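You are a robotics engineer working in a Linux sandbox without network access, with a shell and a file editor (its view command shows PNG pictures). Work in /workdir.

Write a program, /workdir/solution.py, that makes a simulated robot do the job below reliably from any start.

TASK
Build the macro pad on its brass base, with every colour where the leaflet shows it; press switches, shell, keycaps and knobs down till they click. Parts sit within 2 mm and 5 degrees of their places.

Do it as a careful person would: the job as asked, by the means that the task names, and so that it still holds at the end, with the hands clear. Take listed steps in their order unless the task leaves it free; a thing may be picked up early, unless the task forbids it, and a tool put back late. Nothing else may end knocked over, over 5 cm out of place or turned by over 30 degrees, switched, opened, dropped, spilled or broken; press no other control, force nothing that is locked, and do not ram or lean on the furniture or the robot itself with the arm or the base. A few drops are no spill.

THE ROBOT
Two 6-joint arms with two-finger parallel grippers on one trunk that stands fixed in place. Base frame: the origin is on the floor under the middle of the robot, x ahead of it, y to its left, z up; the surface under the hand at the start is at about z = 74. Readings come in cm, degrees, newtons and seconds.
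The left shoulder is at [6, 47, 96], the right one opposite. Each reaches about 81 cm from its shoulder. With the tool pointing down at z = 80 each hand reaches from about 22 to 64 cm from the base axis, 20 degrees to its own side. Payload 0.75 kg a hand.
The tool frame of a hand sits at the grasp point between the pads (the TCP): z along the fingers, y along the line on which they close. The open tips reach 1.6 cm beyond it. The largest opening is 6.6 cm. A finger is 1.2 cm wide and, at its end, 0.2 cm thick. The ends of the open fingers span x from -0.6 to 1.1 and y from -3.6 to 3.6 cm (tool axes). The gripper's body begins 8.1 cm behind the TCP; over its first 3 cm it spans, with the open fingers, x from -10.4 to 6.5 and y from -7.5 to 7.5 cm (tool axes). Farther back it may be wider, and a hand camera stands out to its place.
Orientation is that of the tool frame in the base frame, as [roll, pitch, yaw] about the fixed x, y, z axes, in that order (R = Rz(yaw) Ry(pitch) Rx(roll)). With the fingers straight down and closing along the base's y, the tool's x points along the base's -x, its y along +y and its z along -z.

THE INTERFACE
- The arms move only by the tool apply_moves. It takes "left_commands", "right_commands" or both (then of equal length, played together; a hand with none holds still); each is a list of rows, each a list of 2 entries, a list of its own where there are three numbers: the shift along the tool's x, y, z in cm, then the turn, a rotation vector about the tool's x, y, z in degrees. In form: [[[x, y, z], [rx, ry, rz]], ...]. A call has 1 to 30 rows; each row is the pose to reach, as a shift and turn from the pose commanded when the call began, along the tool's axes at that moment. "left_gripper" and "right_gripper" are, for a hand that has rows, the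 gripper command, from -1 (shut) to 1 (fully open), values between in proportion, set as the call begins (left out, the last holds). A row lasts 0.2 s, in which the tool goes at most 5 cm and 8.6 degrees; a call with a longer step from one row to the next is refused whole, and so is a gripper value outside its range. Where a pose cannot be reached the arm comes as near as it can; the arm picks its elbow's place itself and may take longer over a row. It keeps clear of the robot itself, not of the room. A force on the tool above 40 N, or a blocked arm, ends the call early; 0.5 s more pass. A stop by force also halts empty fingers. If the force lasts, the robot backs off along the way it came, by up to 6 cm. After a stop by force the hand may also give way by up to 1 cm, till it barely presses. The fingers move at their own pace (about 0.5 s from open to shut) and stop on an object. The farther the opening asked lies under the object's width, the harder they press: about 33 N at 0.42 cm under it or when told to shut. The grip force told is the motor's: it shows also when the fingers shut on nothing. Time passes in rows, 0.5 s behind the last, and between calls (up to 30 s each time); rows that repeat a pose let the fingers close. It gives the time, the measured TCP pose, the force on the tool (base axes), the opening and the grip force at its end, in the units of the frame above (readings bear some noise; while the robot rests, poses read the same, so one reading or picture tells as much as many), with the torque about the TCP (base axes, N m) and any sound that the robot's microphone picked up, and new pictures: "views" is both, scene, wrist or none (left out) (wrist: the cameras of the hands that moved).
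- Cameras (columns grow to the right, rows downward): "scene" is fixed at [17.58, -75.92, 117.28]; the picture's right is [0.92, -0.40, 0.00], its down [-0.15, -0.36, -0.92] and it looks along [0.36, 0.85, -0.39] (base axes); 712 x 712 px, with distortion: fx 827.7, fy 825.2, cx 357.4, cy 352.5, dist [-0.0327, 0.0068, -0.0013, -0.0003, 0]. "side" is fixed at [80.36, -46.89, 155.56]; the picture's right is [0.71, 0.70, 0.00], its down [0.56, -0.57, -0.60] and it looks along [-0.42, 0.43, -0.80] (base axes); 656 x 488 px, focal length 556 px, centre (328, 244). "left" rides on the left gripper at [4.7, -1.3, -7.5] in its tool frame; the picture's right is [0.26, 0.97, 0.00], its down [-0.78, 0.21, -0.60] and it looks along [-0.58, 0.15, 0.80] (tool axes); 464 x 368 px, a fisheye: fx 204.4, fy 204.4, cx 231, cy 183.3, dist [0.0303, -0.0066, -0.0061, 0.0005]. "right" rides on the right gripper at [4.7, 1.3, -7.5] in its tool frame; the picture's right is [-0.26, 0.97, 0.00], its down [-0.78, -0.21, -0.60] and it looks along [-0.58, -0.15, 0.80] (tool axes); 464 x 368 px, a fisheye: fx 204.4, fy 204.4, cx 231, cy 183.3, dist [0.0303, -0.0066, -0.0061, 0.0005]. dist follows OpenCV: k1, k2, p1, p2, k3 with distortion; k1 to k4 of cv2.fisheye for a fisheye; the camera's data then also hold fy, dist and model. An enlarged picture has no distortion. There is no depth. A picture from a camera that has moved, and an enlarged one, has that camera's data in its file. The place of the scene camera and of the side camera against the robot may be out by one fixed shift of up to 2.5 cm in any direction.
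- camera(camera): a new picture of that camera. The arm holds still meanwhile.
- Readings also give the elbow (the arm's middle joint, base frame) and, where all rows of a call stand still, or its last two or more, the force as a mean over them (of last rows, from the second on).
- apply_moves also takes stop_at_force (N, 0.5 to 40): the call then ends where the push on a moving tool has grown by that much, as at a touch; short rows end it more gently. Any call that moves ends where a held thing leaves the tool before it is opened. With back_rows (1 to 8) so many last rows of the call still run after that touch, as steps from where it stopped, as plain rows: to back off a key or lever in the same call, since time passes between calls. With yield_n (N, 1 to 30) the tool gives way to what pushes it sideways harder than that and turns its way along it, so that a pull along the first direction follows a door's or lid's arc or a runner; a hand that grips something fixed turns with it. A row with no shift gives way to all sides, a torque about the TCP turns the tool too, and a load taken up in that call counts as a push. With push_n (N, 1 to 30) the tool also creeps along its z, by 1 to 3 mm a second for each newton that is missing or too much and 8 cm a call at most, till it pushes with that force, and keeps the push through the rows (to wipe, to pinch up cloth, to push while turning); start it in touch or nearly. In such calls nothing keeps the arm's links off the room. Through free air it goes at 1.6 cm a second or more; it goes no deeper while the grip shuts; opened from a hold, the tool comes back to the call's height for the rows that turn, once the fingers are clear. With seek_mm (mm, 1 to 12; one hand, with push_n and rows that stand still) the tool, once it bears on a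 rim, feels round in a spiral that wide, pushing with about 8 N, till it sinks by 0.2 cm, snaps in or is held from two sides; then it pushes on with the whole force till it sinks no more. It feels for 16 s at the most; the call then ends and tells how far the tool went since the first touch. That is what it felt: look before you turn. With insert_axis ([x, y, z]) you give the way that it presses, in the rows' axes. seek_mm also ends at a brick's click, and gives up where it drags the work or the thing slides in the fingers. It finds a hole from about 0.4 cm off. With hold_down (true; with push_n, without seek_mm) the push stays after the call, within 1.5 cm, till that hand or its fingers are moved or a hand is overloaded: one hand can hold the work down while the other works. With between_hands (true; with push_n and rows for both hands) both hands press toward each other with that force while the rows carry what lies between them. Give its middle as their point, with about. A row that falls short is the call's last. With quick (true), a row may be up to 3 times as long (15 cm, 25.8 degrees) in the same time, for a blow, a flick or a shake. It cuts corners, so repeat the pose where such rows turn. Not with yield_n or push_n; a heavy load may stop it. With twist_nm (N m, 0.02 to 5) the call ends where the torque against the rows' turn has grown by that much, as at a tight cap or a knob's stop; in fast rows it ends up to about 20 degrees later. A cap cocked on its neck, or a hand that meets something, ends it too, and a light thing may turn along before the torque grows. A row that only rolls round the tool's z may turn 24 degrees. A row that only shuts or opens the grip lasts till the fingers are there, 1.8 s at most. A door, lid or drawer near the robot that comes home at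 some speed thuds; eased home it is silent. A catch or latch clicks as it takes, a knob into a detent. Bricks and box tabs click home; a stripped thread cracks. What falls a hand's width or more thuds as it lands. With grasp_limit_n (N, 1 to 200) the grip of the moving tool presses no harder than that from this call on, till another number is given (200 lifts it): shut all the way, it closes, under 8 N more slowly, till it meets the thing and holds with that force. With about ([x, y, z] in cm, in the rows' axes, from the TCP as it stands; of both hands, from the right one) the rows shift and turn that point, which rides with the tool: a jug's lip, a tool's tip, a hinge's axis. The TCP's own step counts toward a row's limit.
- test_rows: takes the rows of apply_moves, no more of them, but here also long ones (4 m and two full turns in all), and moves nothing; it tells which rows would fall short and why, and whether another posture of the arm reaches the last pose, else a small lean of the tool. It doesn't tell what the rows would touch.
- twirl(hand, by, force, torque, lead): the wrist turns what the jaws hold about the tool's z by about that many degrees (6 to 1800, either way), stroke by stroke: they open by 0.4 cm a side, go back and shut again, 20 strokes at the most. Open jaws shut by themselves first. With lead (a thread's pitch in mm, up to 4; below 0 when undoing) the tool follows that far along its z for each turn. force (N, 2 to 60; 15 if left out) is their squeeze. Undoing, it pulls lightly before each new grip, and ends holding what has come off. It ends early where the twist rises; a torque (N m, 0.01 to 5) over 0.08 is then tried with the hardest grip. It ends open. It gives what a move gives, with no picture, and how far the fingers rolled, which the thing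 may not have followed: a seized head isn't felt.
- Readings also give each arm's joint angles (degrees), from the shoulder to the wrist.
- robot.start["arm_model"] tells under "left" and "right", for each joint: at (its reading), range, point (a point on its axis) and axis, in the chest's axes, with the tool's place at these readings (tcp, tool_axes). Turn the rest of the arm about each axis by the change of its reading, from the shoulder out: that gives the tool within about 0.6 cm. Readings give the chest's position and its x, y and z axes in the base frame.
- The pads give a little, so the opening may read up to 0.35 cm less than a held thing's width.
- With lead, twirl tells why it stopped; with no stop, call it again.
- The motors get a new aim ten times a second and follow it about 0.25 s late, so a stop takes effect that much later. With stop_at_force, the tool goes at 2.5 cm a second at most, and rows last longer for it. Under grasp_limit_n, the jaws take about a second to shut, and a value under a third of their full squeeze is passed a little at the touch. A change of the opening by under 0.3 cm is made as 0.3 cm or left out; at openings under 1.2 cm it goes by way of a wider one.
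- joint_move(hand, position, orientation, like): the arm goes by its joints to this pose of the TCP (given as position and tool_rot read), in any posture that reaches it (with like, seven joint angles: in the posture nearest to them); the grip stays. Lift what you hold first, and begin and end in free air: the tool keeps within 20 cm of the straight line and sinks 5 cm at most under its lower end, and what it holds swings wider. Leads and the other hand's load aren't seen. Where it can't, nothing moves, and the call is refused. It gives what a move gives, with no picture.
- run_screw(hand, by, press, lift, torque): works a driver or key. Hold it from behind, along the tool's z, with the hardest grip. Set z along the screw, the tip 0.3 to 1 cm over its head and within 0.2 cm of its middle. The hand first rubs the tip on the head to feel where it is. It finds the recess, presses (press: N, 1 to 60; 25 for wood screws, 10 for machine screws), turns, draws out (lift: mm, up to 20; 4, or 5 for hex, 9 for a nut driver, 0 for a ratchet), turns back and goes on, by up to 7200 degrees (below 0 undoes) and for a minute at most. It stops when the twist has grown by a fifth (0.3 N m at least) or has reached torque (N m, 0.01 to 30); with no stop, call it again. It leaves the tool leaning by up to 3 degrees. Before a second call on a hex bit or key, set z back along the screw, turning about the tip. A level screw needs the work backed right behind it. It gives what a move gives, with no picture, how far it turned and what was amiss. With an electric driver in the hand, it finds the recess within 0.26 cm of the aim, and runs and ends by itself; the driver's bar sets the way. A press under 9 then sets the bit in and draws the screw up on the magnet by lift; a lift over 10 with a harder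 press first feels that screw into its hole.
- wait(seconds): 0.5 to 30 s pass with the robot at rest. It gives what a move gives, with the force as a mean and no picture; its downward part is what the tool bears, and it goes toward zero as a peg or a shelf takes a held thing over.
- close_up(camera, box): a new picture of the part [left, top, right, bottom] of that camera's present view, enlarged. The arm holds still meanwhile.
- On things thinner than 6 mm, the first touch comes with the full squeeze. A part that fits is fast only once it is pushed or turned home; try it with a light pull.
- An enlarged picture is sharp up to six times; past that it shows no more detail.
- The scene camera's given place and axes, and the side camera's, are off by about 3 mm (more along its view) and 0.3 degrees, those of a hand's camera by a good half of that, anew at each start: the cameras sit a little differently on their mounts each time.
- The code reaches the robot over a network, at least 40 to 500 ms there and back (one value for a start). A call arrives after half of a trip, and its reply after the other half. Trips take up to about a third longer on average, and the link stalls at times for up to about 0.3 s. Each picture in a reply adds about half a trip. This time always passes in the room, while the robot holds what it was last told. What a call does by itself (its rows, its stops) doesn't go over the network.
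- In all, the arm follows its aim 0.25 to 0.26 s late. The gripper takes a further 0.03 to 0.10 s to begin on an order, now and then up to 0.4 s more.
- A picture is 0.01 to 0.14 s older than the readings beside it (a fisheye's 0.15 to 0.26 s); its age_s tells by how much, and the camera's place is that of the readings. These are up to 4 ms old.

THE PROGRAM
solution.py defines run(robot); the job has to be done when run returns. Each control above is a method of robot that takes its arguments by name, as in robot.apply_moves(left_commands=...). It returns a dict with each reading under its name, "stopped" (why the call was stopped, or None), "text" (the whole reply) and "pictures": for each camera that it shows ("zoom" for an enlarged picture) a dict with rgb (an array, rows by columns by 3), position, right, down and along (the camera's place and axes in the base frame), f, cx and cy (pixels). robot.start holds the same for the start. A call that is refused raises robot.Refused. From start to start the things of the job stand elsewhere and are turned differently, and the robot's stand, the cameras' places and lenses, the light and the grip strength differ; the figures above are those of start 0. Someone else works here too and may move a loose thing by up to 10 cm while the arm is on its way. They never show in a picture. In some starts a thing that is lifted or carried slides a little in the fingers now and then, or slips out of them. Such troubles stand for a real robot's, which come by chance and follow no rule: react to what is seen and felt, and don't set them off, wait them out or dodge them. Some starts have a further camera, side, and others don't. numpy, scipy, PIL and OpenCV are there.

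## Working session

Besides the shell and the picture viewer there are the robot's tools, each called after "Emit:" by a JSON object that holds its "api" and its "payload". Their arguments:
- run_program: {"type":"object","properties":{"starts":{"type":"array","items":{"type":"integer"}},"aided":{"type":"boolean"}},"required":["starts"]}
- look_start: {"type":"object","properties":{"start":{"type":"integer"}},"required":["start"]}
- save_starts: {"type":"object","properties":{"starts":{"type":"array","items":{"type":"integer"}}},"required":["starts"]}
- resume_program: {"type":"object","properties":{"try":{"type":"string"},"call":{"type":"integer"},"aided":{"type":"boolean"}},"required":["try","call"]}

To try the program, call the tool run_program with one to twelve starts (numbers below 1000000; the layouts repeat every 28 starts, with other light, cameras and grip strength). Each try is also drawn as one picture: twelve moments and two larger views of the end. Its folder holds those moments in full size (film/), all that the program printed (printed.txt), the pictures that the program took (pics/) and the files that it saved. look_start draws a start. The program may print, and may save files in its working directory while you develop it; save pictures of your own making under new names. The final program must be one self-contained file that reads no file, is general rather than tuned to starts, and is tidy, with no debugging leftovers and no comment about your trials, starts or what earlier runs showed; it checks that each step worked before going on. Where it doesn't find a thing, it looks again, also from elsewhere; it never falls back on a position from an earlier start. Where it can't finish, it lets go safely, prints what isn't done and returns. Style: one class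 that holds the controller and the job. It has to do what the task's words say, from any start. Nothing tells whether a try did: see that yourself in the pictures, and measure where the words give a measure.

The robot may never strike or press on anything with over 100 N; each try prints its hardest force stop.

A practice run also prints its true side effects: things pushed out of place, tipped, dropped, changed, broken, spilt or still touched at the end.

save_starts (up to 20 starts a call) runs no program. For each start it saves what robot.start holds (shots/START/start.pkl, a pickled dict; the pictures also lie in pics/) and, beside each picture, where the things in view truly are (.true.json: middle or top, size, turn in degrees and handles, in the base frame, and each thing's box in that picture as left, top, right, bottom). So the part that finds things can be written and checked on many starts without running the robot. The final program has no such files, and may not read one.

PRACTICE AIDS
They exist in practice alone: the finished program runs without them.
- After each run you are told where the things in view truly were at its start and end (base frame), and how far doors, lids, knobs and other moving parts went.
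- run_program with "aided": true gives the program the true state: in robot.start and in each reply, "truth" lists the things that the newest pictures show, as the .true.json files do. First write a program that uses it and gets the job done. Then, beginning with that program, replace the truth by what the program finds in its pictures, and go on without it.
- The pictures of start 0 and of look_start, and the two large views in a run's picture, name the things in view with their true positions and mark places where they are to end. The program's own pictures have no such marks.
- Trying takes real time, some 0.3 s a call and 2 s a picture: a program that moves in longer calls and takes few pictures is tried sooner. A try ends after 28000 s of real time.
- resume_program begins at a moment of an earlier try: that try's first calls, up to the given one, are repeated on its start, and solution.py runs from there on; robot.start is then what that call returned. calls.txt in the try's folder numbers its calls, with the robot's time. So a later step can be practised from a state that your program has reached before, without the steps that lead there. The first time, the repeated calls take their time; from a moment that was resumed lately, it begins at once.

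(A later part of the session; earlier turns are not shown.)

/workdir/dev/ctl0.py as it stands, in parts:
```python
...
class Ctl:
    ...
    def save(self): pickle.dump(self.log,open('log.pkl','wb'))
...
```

```bash
cd /workdir && sed -n 905,1108p runs/069_start334/calls.txt | awk '{printf "%s:%s:%s | ", $1,$2,$4} END {print ""}'; ls runs/069_start334/pics | grep png | sort -n | tail -45 | tr '\n' ' '
```

```text
905:1328.4:test_rows | 906:1328.5:test_rows | 907:1334.5:apply_moves | 908:1336.0:apply_moves | 909:1336.1:close_up | 910:1338.3:apply_moves | 911:1339.9:apply_moves | 912:1341.5:apply_moves | 913:1341.6:close_up | 914:1343.5:apply_moves | 915:1345.0:apply_moves | 916:1346.8:apply_moves | 917:1346.9:test_rows | 918:1352.9:apply_moves | 919:1353.0:camera | 920:1353.5:test_rows | 921:1356.1:apply_moves | 922:1356.1:camera | 923:1356.3:close_up | 924:1363.4:test_rows | 925:1363.5:test_rows | 926:1363.5:test_rows | 927:1363.6:test_rows | 928:1363.7:test_rows | 929:1363.7:test_rows | 930:1363.8:test_rows | 931:1363.9:test_rows | 932:1364.0:test_rows | 933:1364.0:test_rows | 934:1370.0:apply_moves | 935:1371.6:apply_moves | 936:1371.7:close_up | 937:1374.0:apply_moves | 938:1375.5:apply_moves | 939:1377.1:apply_moves | 940:1378.7:apply_moves | 941:1378.8:close_up | 942:1380.6:apply_moves | 943:1382.2:apply_moves | 944:1384.0:apply_moves | 945:1384.0:test_rows | 946:1390.0:apply_moves | 947:1390.1:camera | 948:1390.7:test_rows | 949:1393.2:apply_moves | 950:1393.3:camera | 951:1393.5:close_up | 952:1400.6:test_rows | 953:1400.6:test_rows | 954:1400.7:test_rows | 955:1400.8:test_rows | 956:1400.8:test_rows | 957:1400.9:test_rows | 958:1401.0:test_rows | 959:1401.0:test_rows | 960:1401.1:test_rows | 961:1401.2:test_rows | 962:1407.2:apply_moves | 963:1408.6:apply_moves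 | 964:1408.6:close_up | 965:1411.0:apply_moves | 966:1412.6:apply_moves | 967:1414.2:apply_moves | 968:1415.7:apply_moves | 969:1415.8:close_up | 970:1417.9:apply_moves | 971:1419.7:apply_moves | 972:1421.5:apply_moves | 973:1421.6:test_rows | 974:1427.6:apply_moves | 975:1427.6:camera | 976:1428.2:test_rows | 977:1430.8:apply_moves | 978:1430.9:camera | 979:1431.0:close_up | 980:1439.9:test_rows | 981:1440.0:test_rows | 982:1440.1:test_rows | 983:1440.1:test_rows | 984:1440.2:test_rows | 985:1440.3:test_rows | 986:1440.3:test_rows | 987:1440.4:test_rows | 988:1440.5:test_rows | 989:1440.5:test_rows | 990:1446.5:apply_moves | 991:1448.1:apply_moves | 992:1448.2:close_up | 993:1450.7:apply_moves | 994:1452.3:apply_moves | 995:1453.8:apply_moves | 996:1453.9:close_up | 997:1455.8:apply_moves | 998:1457.3:apply_moves | 999:1459.1:apply_moves | 1000:1459.2:test_rows | 1001:1465.2:apply_moves | 1002:1465.3:camera | 1003:1465.9:test_rows | 1004:1468.7:apply_moves | 1005:1468.7:camera | 1006:1468.9:close_up | 1007:1477.4:test_rows | 1008:1477.5:test_rows | 1009:1477.5:test_rows | 1010:1477.6:test_rows | 1011:1477.7:test_rows | 1012:1477.7:test_rows | 1013:1477.8:test_rows | 1014:1477.9:test_rows | 1015:1477.9:test_rows | 1016:1478.0:test_rows | 1017:1484.0:apply_moves | 1018:1485.4:apply_moves | 1019:1485.5:close_up | 1020:1488.0:apply_moves | 1021:1489.5:apply_moves | 1022:1491.1:apply_moves | 1023:1492.7:apply_moves | 1024:1492.8:close_up | 1025:1494.8:apply_moves | 1026:1496.4:apply_moves | 1027:1498.2:apply_moves | 1028:1498.3:test_rows | 1029:1504.3:apply_moves | 1030:1504.4:camera | 1031:1504.9:test_rows | 1032:1507.7:apply_moves | 1033:1507.8:camera | 1034:1507.9:close_up | 1035:1516.0:test_rows | 1036:1516.0:test_rows | 1037:1516.1:test_rows | 1038:1516.2:test_rows | 1039:1516.2:test_rows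 | 1040:1516.3:test_rows | 1041:1516.4:test_rows | 1042:1516.4:test_rows | 1043:1516.5:test_rows | 1044:1516.6:test_rows | 1045:1522.6:apply_moves | 1046:1524.0:apply_moves | 1047:1524.0:close_up | 1048:1526.3:apply_moves | 1049:1527.9:apply_moves | 1050:1529.5:apply_moves | 1051:1529.5:close_up | 1052:1531.4:apply_moves | 1053:1532.9:apply_moves | 1054:1534.7:apply_moves | 1055:1540.1:apply_moves | 1056:1543.7:apply_moves | 1057:1543.8:camera | 1058:1545.3:close_up | 1059:1545.4:close_up | 1060:1549.5:apply_moves | 1061:1549.6:close_up | 1062:1549.7:close_up | 1063:1553.6:apply_moves | 1064:1555.2:apply_moves | 1065:1556.7:apply_moves | 1066:1558.3:apply_moves | 1067:1559.9:apply_moves | 1068:1561.5:apply_moves | 1069:1563.1:apply_moves | 1070:1564.6:apply_moves | 1071:1567.7:apply_moves | 1072:1568.8:apply_moves | 1073:1570.0:apply_moves | 1074:1571.6:apply_moves | 1075:1573.6:apply_moves | 1076:1575.4:apply_moves | 1077:1575.4:close_up | 1078:1575.5:close_up | 1079:1580.2:apply_moves | 1080:1584.4:apply_moves | 1081:1584.5:camera | 1082:1585.6:close_up | 1083:1585.7:close_up | 1084:1590.7:apply_moves | 1085:1590.8:close_up | 1086:1590.9:close_up | 1087:1595.2:apply_moves | 1088:1596.8:apply_moves | 1089:1598.4:apply_moves | 1090:1600.0:apply_moves | 1091:1600.1:close_up | 1092:1600.2:close_up | 1093:1602.6:apply_moves | 1094:1604.2:apply_moves | 1095:1605.8:apply_moves | 1096:1607.3:apply_moves | 1097:1608.9:apply_moves | 1098:1610.9:apply_moves | 1099:1612.9:apply_moves | 1100:1618.1:apply_moves | 1101:1619.9:apply_moves | 1102:1621.1:apply_moves | 1103:1622.5:apply_moves | 1104:1624.5:apply_moves | 1105:1624.6:close_up | 1106:1624.7:close_up | 1107:1628.6:apply_moves | 1108:1634.8:apply_moves | 
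956_right.png 957_zoom.png 970_zoom.png 974_zoom.png 980_right.png 983_right.png 984_zoom.png 997_zoom.png 1002_zoom.png 1009_right.png 1012_right.png 1013_zoom.png 1026_zoom.png 1031_zoom.png 1037_right.png 1040_right.png 1041_zoom.png 1054_zoom.png 1059_zoom.png 1065_right.png 1068_right.png 1069_zoom.png 1082_zoom.png 1087_zoom.png 1093_right.png 1096_right.png 1097_zoom.png 1110_zoom.png 1114_zoom.png 1121_left.png 1122_zoom.png 1123_zoom.png 1125_zoom.png 1126_zoom.png 1141_zoom.png 1142_zoom.png 1145_right.png 1146_zoom.png 1147_zoom.png 1149_zoom.png 1150_zoom.png 1155_zoom.png 1156_zoom.png 1170_zoom.png 1171_zoom.png 
```

```bash
cd /workdir && grep -n "def \|^class " solution.py | sed -n 1,200p
```

```text
18:def frame(p=(0, 0, 0), turn=(0, 0, 0)):
26:def inv(T):
33:def apply(T, points):
37:def turn_of(T):
41:def yaw_of(T):
45:def tilt_of(T):
49:def wrap(angle):
53:def shifted(T, by):
57:def levelled(T, z):
61:def apart(a, b):
66:def unit(v):
76:def shape(*pieces):
81:def edge_points(a, b, n1, n2, crease, step):
90:def solid(points):
98:def block(xs, ys, zs):
102:def outline(z, hx, hy, r, at=(0, 0)):
112:def body(rings, creases, sharp=0, step=0.1, hides=True):
129:def loft(levels, at=(0, 0), step=0.1, hides=True):
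134:def slab(z0, z1, hx, hy, r, at=(0, 0), step=0.1, foot=1, hides=True):
138:def drawn(corners, step=0.1):
145:def moved(form, T):
154:def grown(form, by):
161:def hidden(form, eye, points):
179:def clearance(form, points):
184:def doubt_of(shift, turn):
189:def lever(T):
197:def change_of(T):
203:def finger_shape(opening):
226:def ring(z, r, at=(0, 0), step=0.1):
230:def post(levels, at=(0, 0), step=0.1):
235:def fourfold(z, corners):
241:def base_shape():
248:def board_shape():
256:def plate_shape():
262:def shell_shape():
267:def switch_shape():
278:def keycap_shape(colour):
292:def knob_shape():
297:def tray_shape(hx, hy, *rails):
334:def things_of_the_job():
354:def view_of(picture):
365:def halved(view):
371:def project(view, points):
391:def in_picture(view, pixels, margin=4):
399:def sample(image, pixels):
404:def slopes_of(view):
414:def seen_edges(view, form, pose, others, gap=4.0):
444:def edge_peaks(view, points, reach, most=6):
462:def best_shift(move, weight, place, strength, root, rng):
493:def fit(views, form, pose, doubt, others=(), seed=0):
542:def fit_anyhow(views, thing, middle, ray, others, spins):
557:def tone_of(rgb):
562:def likeness(tone, colour, shaded):
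571:def shown(view, points, others):
580:def level_grid(middle, reach, cell):
585:def table_tone(view, middle, others):
592:def sightings(view, thing, middle, white, others, shaded=False, most=4, within=18):
630:def colour_seen(views, thing, pose, white, others, colours):
651:def tool_of(reading, hand):
657:def chain_of(start, hand):
668:def forward(chain, joints):
682:def gap(T, goal):
687:def backward(chain, goal, joints):
699:def step_without(joint, rates, miss):
704:def between(T, goal, share):
711:def steps_for(T, goal, length, angle):
716:def rows_for(start, poses):
752:def grasp(tips, turn, lean=0):
757:def tipped(thing, pose, turn):
763:def propped(part, pose, roll, eye):
769:def relabelled(part, pose):
775:def better(fit_a, fit_b, factor):
779:def stance(thing, grip):
785:def covers(thing, places, margin=0.0):
792:class PadBuilder:
799:    def __init__(self, robot):
815:    def new_hand(self, name):
823:    def read(self, reply):
832:    def listen(self, sounds):
842:    def call(self, control, **arguments):
851:    def other(self, hand):
854:    def hand_for(self, thing):
858:    def bearing(hand, p):
862:    def corrected(self, hand, T, sign=1):
868:    def where(self, hand):
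871:    def posture(self, hand, goal):
880:    def reaches(self, hand, goal):
887:    def keeps_clear(self, hand, goal):
897:    def send(self, hand, aims, opening=None, rest=2, **options):
917:    def slack(self, hand):
922:    def follow(self, hand, path, **options):
924:        def sag(joints):
933:    def line(self, hand, goal, step=2.0, **options):
943:    def lowest(self, hand, tool):
952:    def swing(self, hand, goal, **options):
970:    def rise(self, hand, by, step=0.7):
977:    def lift(self, hand):
984:    def travel(self, hand, goal, **options):
992:    def jump(self, hand, goal):
1003:    def parking(hand):
1006:    def park(self, hand):
1010:    def fingers(self, hand, opening, **options):
1013:    def creep(self, hand, miss, shake=1.0):
1039:    def miss(self, hand, goal):
1043:    def lower(self, hand, goal, height=0.0, within=0.05, shake=1.0, step=0.3):
1058:    def align(self, hand, goal, height, within, sag):
1068:    def stir(self, hand, size):
1075:    def bear(self, hand, force):
1082:    def relax(self, hand):
1088:    def picture(self, hand, box=None):
1098:    def in_the_way(self, hand, thing=None):
1108:    def lying(self):
1112:    def close_ups(self, hand, form, pose, others, margin, most=3):
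1131:    def match(self, hand, thing, views, guesses, doubt, others):
1145:    def suppose(self, thing, pose, shift, turn):
1151:    def loosen(self, thing, shift, turn):
1155:    def expect(self, hand, thing):
1169:    def learn(self, hand, thing, found):
1181:    def copy_error(self, source, target):
1187:    def measure(self, hand, thing, wary=True):
1216:    def insist(self, hand, thing, wary=True):
1221:    def retrace(self, hand, part):
1233:    def measure_grip(self, hand):
1249:    def find_fingers(self, hand):
1259:    def look_out(self, hand, middle, distance=32):
1276:    def footing(self, thing, p):
1283:    def confirm(self, hand, thing, guess):
1285:        def suppose(pose):
1322:    def look_around(self, hand, near):
1330:    def search(self, hand, things, near):
1345:    def lying_at(self, pose, small):
1349:    def room(self, points, thing):
1355:    def examine(self, hand, part, sighting):
1383:    def track_down(self, hand, part, near):
1399:    def find(self, hand, thing):
1416:    def holds(self, hand, thing):
1438:    def rescues(part):
1452:    def choose_hold(self, hand, thing, holds, goal=None):
1476:    def seize(self, hand, thing, hold):
1478:        def goal(height=0.0):
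1513:    def let_go(self, hand):
1525:    def drag(self, hand, thing, stops):
1547:    def move_pad(self, goal):
1556:    def haul(self, tray, goal):
1568:    def bring_near(self, hand, part):
1581:    def landing(self, hand):
1583:        def cramped(p):
1599:    def fetch(self, hand, part):
1607:    def ready_pad(self, hand):
1625:    def over(self, part, tips):
1629:    def best_hold(self, hand, part):
1633:    def assign(self, part):
1639:    def pick(self, hand, part):
1652:    def overreach(hand):
1656:    def insert(self, hand, part):
1658:        def goal(height=0.0):
1688:    def press(self, hand, part, most):
1694:    def tap(self, hand, part):
1708:    def sits(self, hand, part):
1722:    def in_place(self, part, pose, within=0.2):
1727:    def lies_ready(self, hand, part):
1735:    def lay(self, hand, part):
1762:    def assemble(self, part):
1779:    def secure(self):
1793:    def put_down(self, hand):
1806:    def recover(self, keep=False):
1823:    def persist(self, step, *arguments):
1840:    def wake(self):
1846:    def survey(self):
1853:    def put_back(self, thing):
1855:        def astray():
1870:    def run(self):
1887:def run(robot):
```

```bash
cd /workdir && sed -n 1085,1660p solution.py
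```

```text
    # ------------------------------------------------------------ measuring

    def picture(self, hand, box=None):
        """A view from a hand's camera, whole or enlarged, set at the camera's true place."""
        if box is None:
            view = view_of(self.call("camera", camera=hand.name)["pictures"][hand.name])
        else:
            view = view_of(self.call("close_up", camera=hand.name, box=[float(b) for b in box])["pictures"]["zoom"])
        view.reading = view.T @ inv(hand.lens)
        view.T = self.corrected(hand, view.reading) @ hand.mount
        return view

    def in_the_way(self, hand, thing=None):
        """What may hide a thing, with a margin: the hand's fingers, what they hold, and large parts that lie about."""
        tool = self.where(hand)
        others = [(grown(finger_shape(max(hand.opening - 0.1, 0)), 0.03), tool)]
        if hand.held:
            others.append((grown(hand.held.form, 0.25 if not hand.held.small else 0.1), tool @ hand.grip))
        if thing is not None and not thing.rest:
            others += [(grown(part.form, 0.5), part.pose) for part in self.lying() if not part.small]
        return others

    def lying(self):
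        """The parts that lie loose in known places."""
        return [part for part in self.parts if part.known and all(part is not hand.held for hand in self.hands)]

    def close_ups(self, hand, form, pose, others, margin, most=3):
        """Enlarged views that together show what the camera can see of a shape."""
        eye = hand.eye
        eye.T = self.where(hand) @ hand.mount
        pixels = seen_edges(eye, form, pose, others, 1.0).pixels
        if len(pixels) < 8:
            return []
        spare = margin * eye.f[0] / np.linalg.norm(pose[:3, 3] - eye.T[:3, 3])
        along = pixels[:, np.argmax(np.ptp(pixels, axis=0))]
        count = int(min(most, np.ceil(np.ptp(along) / 130)))
        share = np.minimum((along - along.min()) / np.ptp(along) * count, count - 1).astype(int)
        size, views = np.array(eye.rgb.shape[1::-1]), []
        for k in np.unique(share):
            low, high = pixels[share == k].min(0), pixels[share == k].max(0)
            half = np.clip((high - low).max() / 2 + spare, 39, 110)
            middle = np.clip((low + high) / 2, half, size - half)
            views.append(self.picture(hand, np.r_[middle - half, middle + half]))
        return views

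    def match(self, hand, thing, views, guesses, doubt, others):
        """The best fit of a thing to views from some guesses; `ok` tells whether its shape and colour are there."""
        fits = [fit(views, thing.form, guess, doubt, others, seed) for seed, guess in enumerate(guesses)]
        if max(f.score for f in fits) < thing.good + (0.1 if thing.small else 0.2):
            fits += [fit(views, thing.form, guesses[0], doubt, others, seed) for seed in (21, 22)]
        found = max(fits, key=lambda f: f.evidence)
        found.ok = found.score > thing.good
        if found.ok and thing.small:
            colours = [each.colour for each in self.things if each.kind == thing.kind]
            found.ok = colour_seen(views, thing, found.pose, hand.white, others, colours) == thing.colour
        if not thing.period:
            found.pose = found.pose @ frame(turn=(0, 0, -yaw_of(inv(guesses[0]) @ found.pose)))
        return found

    def suppose(self, thing, pose, shift, turn):
        """Forgets what was known of a thing's place, for a new guess that may be off by about these amounts."""
        thing.pose = pose
        self.doubt[thing.block] = self.doubt[:, thing.block] = 0
        self.doubt[thing.block, thing.block] = doubt_of(shift, turn)

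    def loosen(self, thing, shift, turn):
        """Allows for a thing having slid by about these amounts."""
        self.doubt[thing.block, thing.block] += doubt_of((shift, shift, 0), (0, 0, turn))

    def expect(self, hand, thing):
        """How all errors bear on where a hand's camera sees a thing, and the covariance of that."""
        way = gap(hand.looked, hand.tool)
        way = np.linalg.norm(way[:3]) + np.linalg.norm(way[3:5]) + abs(way[5]) / 10
        self.doubt[hand.block, hand.block] += doubt_of(0.018, 0.08) * way
        hand.looked, p = hand.tool, self.where(hand)[:3, 3]
        effect = np.zeros((6, len(self.doubt)))
        effect[:, thing.block] = np.eye(6)
        effect[:, hand.block] = -lever(inv(thing.pose) @ frame(p))
        effect[:, hand.block][:, 3:] = effect[:, hand.block][:, 3:] @ self.bearing(hand, p)[:3, :3]
        glimpse = hand.held is not None and not hand.held.small
        noise = doubt_of(0.25, 1) if thing in self.trays else doubt_of(0.08, 0.6) if glimpse else doubt_of(0.02, 0.15)
        return effect, effect @ self.doubt @ effect.T + noise

    def learn(self, hand, thing, found):
        """Shares what a fit has shown between the hand's error and the places of the things."""
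        effect, doubt = self.expect(hand, thing)
        gain = self.doubt @ effect.T @ np.linalg.inv(doubt)
        change = gain @ change_of(inv(thing.pose) @ found.pose)
        self.doubt -= gain @ (doubt - found.doubt) @ gain.T
        for each in *self.hands, self.at_pad:
            each.error += change[each.block]
        for each in self.things:
            if each.pose is not None:
                each.pose = each.pose @ frame(*change[each.block].reshape(2, 3))

    def copy_error(self, source, target):
        """Hands on an estimate of a hand's error with all that is known about it."""
        target.error, target.looked = source.error.copy(), source.looked
        self.doubt[target.block] = self.doubt[source.block]
        self.doubt[:, target.block] = self.doubt[:, source.block]

    def measure(self, hand, thing, wary=True):
        """Looks closely at a thing where it should be. Tells whether it is there.

        A wary look also allows for a surprise: the thing shifted or tipped, or one key mistaken for the next.
        """
        (effect, doubt), others = self.expect(hand, thing), self.in_the_way(hand, thing)
        margin = 0.4 + 0.5 * wary + 2.5 * np.sqrt(doubt[:2, :2].max())
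        views = self.close_ups(hand, thing.form, thing.pose, others, margin)
        found = self.match(hand, thing, views, [thing.pose], doubt, others)
        if wary and thing.small:
            guesses = [tipped(thing, found.pose, turn) for turn in TIPPINGS]
            wide = self.match(hand, thing, views, guesses, doubt_of(0.25, (4, 4, 2)), others)
            if better(wide, found, 1.04):
                found = wide
                self.suppose(thing, found.pose, 5, 30)
        elif wary:
            loose, surprise = thing.rest > 0, np.zeros_like(self.doubt)
            surprise[hand.block, hand.block] = doubt_of(0.15, 0.8)
            surprise[thing.block, thing.block] = doubt_of((0.5, 0.5, 0.2 * loose), (3 * loose, 0.7 * loose, 2))
            steps = (0,) if thing in self.trays else (0, -PITCH, PITCH)
            guesses = [pose @ frame((x, 0, 0)) for pose in (found.pose, thing.pose) for x in steps]
            wide = self.match(hand, thing, views, guesses, doubt + effect @ surprise @ effect.T, others)
            if better(wide, found, 1.15):
                found = wide
                self.doubt += surprise
        if found.ok:
            self.learn(hand, thing, found)
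        return found.ok

    def insist(self, hand, thing, wary=True):
        thing.known = self.measure(hand, thing, wary)
        if not thing.known:
            raise Trouble(f"the {thing.name} isn't where it was")

    def retrace(self, hand, part):
        """Seeks a small part a little aside of its place, as the readings are far out when the tool leans."""
        others = self.in_the_way(hand)
        views = self.close_ups(hand, part.form, part.pose, others, 3)
        guesses = [shifted(part.pose, by) for by in level_grid(0, 2.5, 0.6).reshape(-1, 3)]
        rough = self.match(hand, part, views, guesses, doubt_of(0.25, 3), others)
        if rough.ok:
            lean = tilt_of(hand.tool @ DOWN)
            self.doubt[hand.block, hand.block] += doubt_of((lean / 20, lean / 20, lean / 60), lean / 15)
            self.loosen(part, 0.5, 3)
            self.learn(hand, part, rough)

    def measure_grip(self, hand):
        """Finds how the held part sits in the fingers, between which it may have slid or swung."""
        tool, part = self.where(hand), hand.held
        others = self.in_the_way(hand)[:1]
        views = self.close_ups(hand, part.form, tool @ hand.grip, others, 0.7, 2)
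        for view in views:
            view.T = tool @ hand.mount
        found = self.match(hand, part, views, [tool @ hand.grip], doubt_of((0.15, 0.1, 0.2), (1.3, 2, 1.3)), others)
        if found.score < part.good + 0.08:
            swung = [tool @ frame(TIP, (0, by, 0)) @ frame(-TIP) @ hand.grip for by in (0, -12, 12, -24, 24)]
            wide = self.match(hand, part, views, swung, doubt_of((0.4, 0.1, 0.4), (2, 6, 2)), others)
            found = wide if wide.score > found.score + 0.04 else found
        if not found.ok:
            raise Trouble(f"the {part.name} doesn't sit in the fingers as it should")
        hand.grip = inv(tool) @ found.pose

    def find_fingers(self, hand):
        """Learns how the camera sits on the hand from the outline of the fingers."""
        self.fingers(hand, 3.0)
        view = self.picture(hand, (140, 90, 324, 274))
        found = fit([view], finger_shape(hand.opening), view.T @ inv(hand.mount), doubt_of(0.2, 0.2))
        if found.score > 0.35:
            hand.mount = inv(found.pose) @ view.T

    # ------------------------------------------------------------ finding

    def look_out(self, hand, middle, distance=32):
        """A whole view with a point of the table in the part that the fingers leave free, if the arm gets there.

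        After a search that failed, it is taken from another angle.
        """
        for lean in np.roll((10, 20, 30, 40), -self.misses):
            goal = self.bearing(hand, middle) @ grasp((0, 0, 0), 180, lean)
            goal[:3, 3] = middle - goal[:3, :3] @ (hand.mount[:3, 3] + (-distance / 8, 0, distance))
            joints = self.posture(hand, goal)
            if joints is not None and joints[ELBOW] > 25 and self.keeps_clear(hand, goal):
                self.park(self.other(hand))
                self.travel(hand, goal, opening=None if hand.held else OPEN)
                view = self.picture(hand)
                hand.white = table_tone(view, middle, self.in_the_way(hand))
                return view
        return None

    def footing(self, thing, p):
        """How high above the table a thing would lie at a place."""
        if thing.rest and covers(self.pad, p):
            return thing.seat
        on_tray = any(tray.pose is None or covers(tray, p) for tray in self.trays)
        return thing.rest if on_tray else min(thing.rest, 0.2)

    def confirm(self, hand, thing, guess):
        """Checks a sighting in enlarged views, every way round that the thing may lie, and notes its place."""
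        def suppose(pose):
            stands = not thing.rest
            tilt = 0.05 if stands else 1 if thing.small else 3
            self.suppose(thing, levelled(pose, guess[2, 3]), (5, 5, 0.02 if stands else 0.5), (tilt, tilt, 10))

        ray = guess[:3, 3] - (self.where(hand) @ hand.mount)[:3, 3]
        guess = shifted(guess, ray / ray[2] * (TABLE + self.footing(thing, guess[:3, 3]) - guess[2, 3]))
        suppose(guess)
        prior, others = self.expect(hand, thing)[1], self.in_the_way(hand, thing)
        views = self.close_ups(hand, thing.form, guess, others, 1.5)
        turns = {self.case_tray.kind: (0, 90), "board": (0, 180), "plate": (0, 180), "shell": (0, 180)}
        fits = []
        for turn in turns.get(thing.kind, (0,)):
            pose = guess @ frame(turn=(0, 0, turn))
            if thing is self.pad or 0 < thing.period < 360:
                period = min(thing.period, 180)
                pose = pose @ frame(turn=(0, 0, period * np.round(wrap(yaw_of(WORKPLACE) - yaw_of(pose)) / period)))
            elif not thing.period:
                pose = frame(pose[:3, 3], (0, 0, yaw_of(self.key_tray.pose if self.key_tray.known else WORKPLACE)))
            ray = apply(inv(pose), hand.eye.T[:3, 3])
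            aside = 1.0 if thing in self.trays else 0.3
            doubt = doubt_of((aside, aside, 0.05), (*np.sqrt(prior.diagonal()[3:5]), 6 if thing.small else 2))
            doubt[:3, :3] += np.outer(ray, ray) / ray[2] ** 2 * prior[2, 2]
            fits.append(self.match(hand, thing, views, [pose], doubt, others))
            if thing.rest and not thing.small and covers(self.pad, apply(pose, thing.form.edges[:, :3]), 0.5).any():
                doubt[3, 3] = 7 ** 2
                fits += [self.match(hand, thing, views, [propped(thing, pose, roll, hand.eye.T[:3, 3])], doubt, others)
                         for roll in (-34, -18, 18, 34)]
        found = max(fits, key=lambda f: f.score)
        found.ok &= found.score > SURE
        if found.ok:
            suppose(found.pose)
            if tilt_of(found.pose) > 10:
                self.suppose(thing, found.pose, 5, 30)
            self.learn(hand, thing, found)
        return found.ok

    def look_around(self, hand, near):
        """Gives views, each with its middle: one round a point, and then one from each lookout, the nearest first."""
        lookouts = sorted([(x, hand.side * y) for x, y in LOOKOUTS], key=lambda p: apart(p, near))
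        for middle in [np.array([*p[:2], TABLE]) for p in [near] + lookouts]:
            view = self.look_out(hand, middle)
            if view is not None:
                yield view, middle

    def search(self, hand, things, near):
        """Looks for things that lie the right way up."""
        if all(thing.known for thing in things):
            return
        for view, middle in self.look_around(hand, near):
            seen = [(score, thing, inv(view.T) @ pose) for thing in things if not thing.known
                    for score, pose in sightings(view, thing, middle, hand.white, self.in_the_way(hand))]
            for _, thing, pose in sorted(seen, key=lambda sighting: (sighting[1] in self.trays, -sighting[0])):
                pose, last = self.corrected(hand, view.reading) @ hand.mount @ pose, thing.pose
                if not thing.known and not (thing.rest and self.lying_at(pose, thing.small)):
                    thing.known = self.confirm(hand, thing, pose)
                    thing.pose = thing.pose if thing.known else last
            if all(thing.known for thing in things):
                return

    def lying_at(self, pose, small):
        """The small or large parts that are held to lie at a place."""
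        return [part for part in self.lying() if part.small == small and apart(part.pose[:3, 3], pose[:3, 3]) < 1.2]

    def room(self, points, thing):
        """About how far points keep off the table, and off all known things but one."""
        around = [each for each in (self.pad, *self.trays, *self.lying()) if each.known and each is not thing]
< truncated lines 268-304 >
...    spots = [(np.array([*pose[:2, 3], TABLE]), shaded) for shaded in (False, True)
                     for _, pose in sightings(view, part, middle, hand.white, others, shaded, 4 - 2 * shaded)]
            for spot, shaded in spots:
                close = all(apart(spot, p) > 1.5 for p in visited) and self.look_out(hand, spot, 18)
                if close:
                    visited.append(spot)
                    for _, sighting in sightings(close, part, spot, hand.white, self.in_the_way(hand), shaded, 2, 2.5):
                        self.examine(hand, part, sighting)
                        if part.known:
                            return

    def find(self, hand, thing):
        """Makes sure that a thing's place is known."""
        near = (50, 20 * hand.side * (thing is not self.pad)) if thing.pose is None else thing.pose[:3, 3]
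        if thing is self.pad and not thing.known:
            self.at_pad.hand = None
        for seeker in hand, self.other(hand):
            if not thing.known and not (seeker.held and seeker is not hand):
                if thing.small:
                    self.track_down(seeker, thing, near)
                else:
                    self.search(seeker, [thing], near)
        self.misses = 0 if thing.known else self.misses + 1
        if not thing.known:
            raise Trouble(f"the {thing.name} is nowhere to be seen")

    # ------------------------------------------------------------ gripping

    def holds(self, hand, thing):
        """The ways to hold a thing, each as a cost, the tool's pose in the thing's frame and the width gripped."""
        turn, hy = 90 + 90 * hand.side, thing.half[1]
        if thing is self.pad:
            return [(0.04 * along + lean / 250, grasp((-hand.side * along, 0, thing.tips), turn, lean), 2 * hy)
                    for along in (0, 2, 4, 7) for lean in (0, 10, 18, 26)]
        if thing in self.trays:
            rim = [(0.02 * abs(x), grasp((x, 0.15 - hy, thing.tips), turn), 0.3) for x in range(-8, 9)]
            rails = [(0.1 + 0.002 * abs(y), grasp((x, y, thing.tips), -90), 0.6) for x in (-5, 5) for y in range(-9, 5)]
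            return rim + rails * (thing is self.case_tray)
        if thing.small:
            return [(0.3 * higher + abs(wrap(spin)) / 600, grasp((0, 0, thing.tips + higher), spin), 2 * hy)
                    for spin in range(0, 360, thing.period or 30) for higher in (0, 0.2, 0.35)
                    if tilt_of(thing.pose) < UPRIGHT and abs((thing.pose @ frame(turn=(0, 0, spin)))[2, 1]) < 0.44]
        across = [(0.01 * abs(along) + 0.3 * higher, (along, 0, thing.tips + higher), 2 * hy)
                  for along in (0, -1.5, 1.5, -3, 3) for higher in (0, 0.15, 0.35)
                  if thing.tips + higher < thing.face - 0.2]
        ribs = [(0.35, tips, width) for tips, width in RIBS[thing.kind]]
        return [(cost + flip / 9000, grasp(tips, turn + flip), width)
                for cost, tips, width in across + ribs for flip in (0, 180)]

    @staticmethod
    def rescues(part):
        """Holds from above on a small part however it lies, the cheaper the nearer they let it be turned to upright."""
        holds = []
        for spin in range(0, 360, part.period or 30):
            middle = frame((0, 0, part.top / 2), (0, 0, spin))
            up = (part.pose @ middle)[2]
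            tilt = np.degrees(np.arctan2(-up[0], up[2]))
            for lean in LEANS:
                left = min(abs(wrap(tilt + end - lean)) for end in LEANS)
                holds += [(max(left, 25) / 200 + abs(lean) / 1000 + 0.3 * higher,
                           middle @ frame(turn=(0, -tilt, 0)) @ grasp((0, 0, higher - 0.3), 0, lean), 2 * part.half[1])
                          for higher in (0, 0.2)]
        return holds

    def choose_hold(self, hand, thing, holds, goal=None):
        """The hold that leaves the hand most clear of other things, within reach here and at a goal, or None.

        Holds like one that has failed on this thing come last.
        """
        sunk = thing.small * min(self.room(apply(thing.pose, thing.form.edges[::5, :3]), thing), 0)
        ranked = []
        for cost, grip, width in holds:
            opening, closing = min(width + (1.2 if width > 1 else 2.2), OPEN), (thing.pose @ grip)[:3, 1]
            cost += sum(0.45 for size, way in thing.snags if size == width and abs(way @ closing) > 0.9)
            tips = [TIP + (x * (0.5 + 0.35 * up), side * y, -up) for x in (-1, 0, 1) for side in (-1, 1)
                    for up in (0, 0.8, 1.6, 2.4)
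                    for y in np.linspace(width / 2 + 0.1, opening / 2 + 0.2 + 0.45 * up, 4)]
            if abs(closing[2]) < 0.65:
                points = apply(stance(thing, grip) @ grip, tips + BODY) - (0, 0, sunk)
                clear = min(self.room(points, thing), 0.25 if width > 1 else 1.0)
                cost += abs(closing[2]) - clear
                ranked.append(SimpleNamespace(cost=cost, grip=grip, width=width, opening=opening))
        for hold in sorted(ranked, key=lambda hold: hold.cost):
            poses = [stance(thing, hold.grip)] + ([] if thing.small else [goal])
            if all(self.reaches(hand, pose @ hold.grip) for pose in poses):
                return hold
        return None

    def seize(self, hand, thing, hold):
        """Brings the fingers round a thing, looking at it twice on the way down, and shuts them."""
        def goal(height=0.0):
            return shifted(stance(thing, hold.grip) @ hold.grip, (0, 0, height))

        if hold is None:
            raise Trouble(f"the {thing.name} is out of reach")
        if hand.held:
            raise Trouble(f"the {hand.name} hand isn't free")
        clear, tray = max(thing.top - thing.tips, 0), thing in self.trays
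        self.park(self.other(hand))
        self.travel(hand, goal(clear + 2.5 + 6 * tray), opening=hold.opening)
        self.loosen(thing, 0.2, 0.5)
        if not self.measure(hand, thing):
            if thing.small:
                self.retrace(hand, thing)
                self.line(hand, goal(clear + 2.5), 0.6)
            self.insist(hand, thing)
        if tray or apart(self.where(hand)[:3, 3], goal()[:3, 3]) > 0.5:
            self.line(hand, goal(clear + 2), 0.6)
        self.lower(hand, goal(), clear + 0.6, 0.2)
        if not tray:
            self.insist(hand, thing, wary=tilt_of(thing.pose) > UPRIGHT)
        thing.snags.append((hold.width, goal()[:3, 1]))
        if self.align(hand, goal(), 0, 0.08, 0.15) > 0.4:
            raise Trouble(f"the fingers don't get round the {thing.name}")
        self.fingers(hand, 0, grasp_limit_n=thing.squeeze)
        if not max(hold.width - 0.4, 0.1) < hand.opening < hold.width + 0.15:
            thing.known = False
            raise Trouble(f"the grip on the {thing.name} missed")
        thing.snags.clear()
        spin = thing.small * np.degrees(np.arctan2(hold.grip[0, 1], -hold.grip[1, 1]))
        hand.held, hand.hold = thing, hold
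        hand.grip = inv(self.where(hand)) @ stance(thing, hold.grip) @ frame(turn=(0, 0, spin))
        if any(covers(tray, thing.pose[:3, 3]) for tray in self.trays):
            thing.source = hand.tool @ hand.grip

    def let_go(self, hand):
        """Opens the fingers round what they hold, and lifts them clear."""
        self.relax(hand)
        thing, hand.held = hand.held, None
        pose = self.where(hand) @ hand.grip
        if thing.rest:
            self.suppose(thing, pose, 0.2, 2)
        else:
            self.suppose(thing, levelled(pose, TABLE), (0.3, 0.3, 0.02), (0.05, 0.05, 1.5))
        self.fingers(hand, min(hand.hold.opening, hand.hold.width + 0.9))
        self.rise(hand, 3)

    def drag(self, hand, thing, stops):
        """Slides the pad or a tray through level poses, with all that lies on it, and looks at it there."""
        self.seize(hand, thing, self.choose_hold(hand, thing, self.holds(hand, thing), stops[-1]))
        thing.home = thing.pose if thing.home is None else thing.home
        riders = [(part, inv(thing.pose) @ part.pose) for part in self.lying() if covers(thing, part.pose[:3, 3])]
        try:
            for stop in stops:
                self.line(hand, shifted(stop, (0, 0, 0.05)) @ inv(hand.grip), 0.9)
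            beyond = shifted(stop, (*gap(self.where(hand) @ hand.grip, stop)[:2], 0.05)) @ inv(hand.grip)
            if self.posture(hand, beyond) is not None:
                self.line(hand, beyond, 0.5)
        finally:
            thing.known = False
            self.let_go(hand)
            for part, place in riders:
                self.suppose(part, thing.pose @ place, 0.4, 2)
        if thing in self.trays:
            self.rise(hand, 6, 1.5)
        self.insist(hand, thing)

    # ------------------------------------------------------------ bringing things within reach

    def move_pad(self, goal):
        """Drags the pad to a pose, passing between the trays only straight toward or away from the robot."""
        near, far = sorted((self.pad.pose[:3, 3], goal[:3, 3]), key=lambda p: p[0])
        corner = frame((near[0] + 3, far[1], TABLE), turn_of(goal))
        hand = min(self.hands, key=lambda each: (each.held is not None,
                                                 apart(far, each.chain.points[SHOULDER]) - each.side))
        self.at_pad.hand = None
        self.drag(hand, self.pad, [corner, goal] if far[0] > corner[0, 3] else [goal])

    def haul(self, tray, goal):
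        """Drags a tray to a pose, and finds the parts on it before and after."""
        hand = self.hand_for(tray)
        self.search(hand, [part for part in self.parts if self.hand_for(part) is hand], tray.pose[:3, 3])
        riders = [part for part in self.lying() if covers(tray, part.pose[:3, 3])]
        try:
            self.drag(hand, tray, [goal])
        finally:
            for part in riders:
                part.known = False
        self.search(hand, riders, tray.pose[:3, 3])

    def bring_near(self, hand, part):
        """Hauls the tray under a part toward the robot till the hand reaches all that lies on it."""
        tray = self.key_tray if part.small else self.case_tray
        self.find(hand, tray)
        if not covers(tray, part.pose[:3, 3]):
            return
        way = unit(np.array([-1.0, -(tray is self.key_tray), 0]))
        places = [each.pose[:3, 3] for each in self.lying() if covers(tray, each.pose[:3, 3])]
        for length in np.arange(2, 16, 0.5):
            if max(apart(p + length * way, hand.chain.points[SHOULDER]) for p in places) < REACH - 1.5:
                break
        self.haul(tray, shifted(tray.pose, length * way))

    def landing(self, hand):
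        """A tool pose that sets the held part on the bare table, leaning so that the part is nearest to upright."""
        def cramped(p):
            return part.small and (p[0] < 31 or apart(p, hand.chain.points[SHOULDER]) > REACH - 10)

        part = hand.held
        leans = LEANS if part.small else (0,)
        lean = min(leans, key=lambda lean: max(tilt_of(grasp((0, 0, 0), 0, lean) @ hand.grip), 15) + abs(lean) / 100)
        spots = [(x, hand.side * y, TABLE + 0.5) for x in range(25, 42, 2) for y in range(2, 42, 2)]
        for spot in sorted(spots, key=lambda p: (cramped(p), apart(p, hand.tool[:3, 3]))):
            for turn in sorted(range(0, 360, 20), key=lambda turn: abs(wrap(turn - yaw_of(hand.tool)))):
                goals = [grasp(spot, turn, each) for each in (lean, leans[0], leans[-1])]
                points = apply(goals[0] @ hand.grip, part.form.edges[:, :3])
                free = not any(covers(thing, points, 3).any() for thing in (self.pad, *self.trays, *self.lying()))
                if free and all(self.room(apply(T, BODY), part) > 0.3 and self.reaches(hand, T) for T in goals):
                    return shifted(goals[0], (0, 0, TABLE - points[:, 2].min()))
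        raise Trouble(f"there is no room to set the {part.name} down")

    def fetch(self, hand, part):
        """Moves a small part that has tumbled or strayed to the bare table, and turns it toward upright on the way."""
        self.seize(hand, part, self.choose_hold(hand, part, self.rescues(part)))
        part.source = None
        self.put_down(hand)
        if self.at_pad.hand is hand:
            self.copy_error(self.at_pad, hand)

    def ready_pad(self, hand):
        """Sees to it that both hands reach the pad, and that this one has had a good look at it."""
        if hand.held and not hand.held.small and not (self.pad.known and self.at_pad.hand is hand):
            self.put_down(hand)
        self.find(hand, self.pad)
        if not all(self.reaches(self.hand_for(part), self.over(part, (0, 0, part.tips))) for part in self.parts):
            self.move_pad(WORKPLACE)
        if self.at_pad.hand is not hand:
            self.park(self.other(hand))
            for height in (9, 4):
                goal = self.pad.pose @ grasp((0, 0, self.pad.top + height), 90 + 90 * hand.side)
                self.travel(hand, goal, opening=None if hand.held else OPEN)
                self.insist(hand, self.pad)
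            self.at_pad.hand = hand
            self.copy_error(hand, self.at_pad)

    # ------------------------------------------------------------ building

    def over(self, part, tips):
        """Tool pose with the fingertips at a point of a part that is in its place."""
        return self.pad.pose @ part.place @ grasp(tips, 90 + 90 * self.hand_for(part).side)

    def best_hold(self, hand, part):
        self.find(hand, part)
        return self.choose_hold(hand, part, self.holds(hand, part), WORKPLACE @ part.place)

    def assign(self, part):
        """Gives a large part to the hand that has the better hold on it."""
        holds = [(self.best_hold(hand, part), hand) for hand in self.hands]
        part.hand = min(holds, key=lambda pair: pair[0].cost if pair[0] else np.inf)[1]
        return part.hand

    def pick(self, hand, part):
        hold = self.best_hold(hand, part)
        far = hold is None or (part.small and apart(part.pose[:3, 3], hand.chain.points[SHOULDER]) > REACH - 0.6)
        if far and tilt_of(part.pose) < UPRIGHT:
            self.bring_near(hand, part)
        for _ in range(4):
            if part.small and self.best_hold(hand, part) is None:
                self.fetch(hand, part)
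        self.seize(hand, part, self.best_hold(hand, part))
        self.lift(hand)
        self.measure_grip(hand)

    @staticmethod
    def overreach(hand):
        """How much farther down the held part the fingertips are than they should be."""
        return hand.held.tips - apply(inv(hand.grip), TIP)[2]

    def insert(self, hand, part):
        """Carries the held part over its place on the pad and lets it down as far as it slides."""
        def goal(height=0.0):
            return shifted(self.pad.pose @ aim @ inv(hand.grip), (0, 0, height))
```

```bash
cd /workdir && python3 - <<'E'
from PIL import Image, ImageDraw
names="925_right 928_right 929_zoom 942_zoom 946_zoom 953_right 956_right 957_zoom 970_zoom 974_zoom 1110_zoom 1114_zoom".split()
W=400
im=Image.new('RGB',(4*W,3*W))
for i,n in enumerate(names):
    p=Image.open(f'runs/069_start334/pics/{n}.png').convert('RGB'); p.thumbnail((W,W))
    ImageDraw.Draw(p).text((3,3),n,fill=(255,0,255))
    im.paste(p,((i%4)*W,(i//4)*W))
im.save('tmp/m334.png')
E
```

```text
(no output)
```

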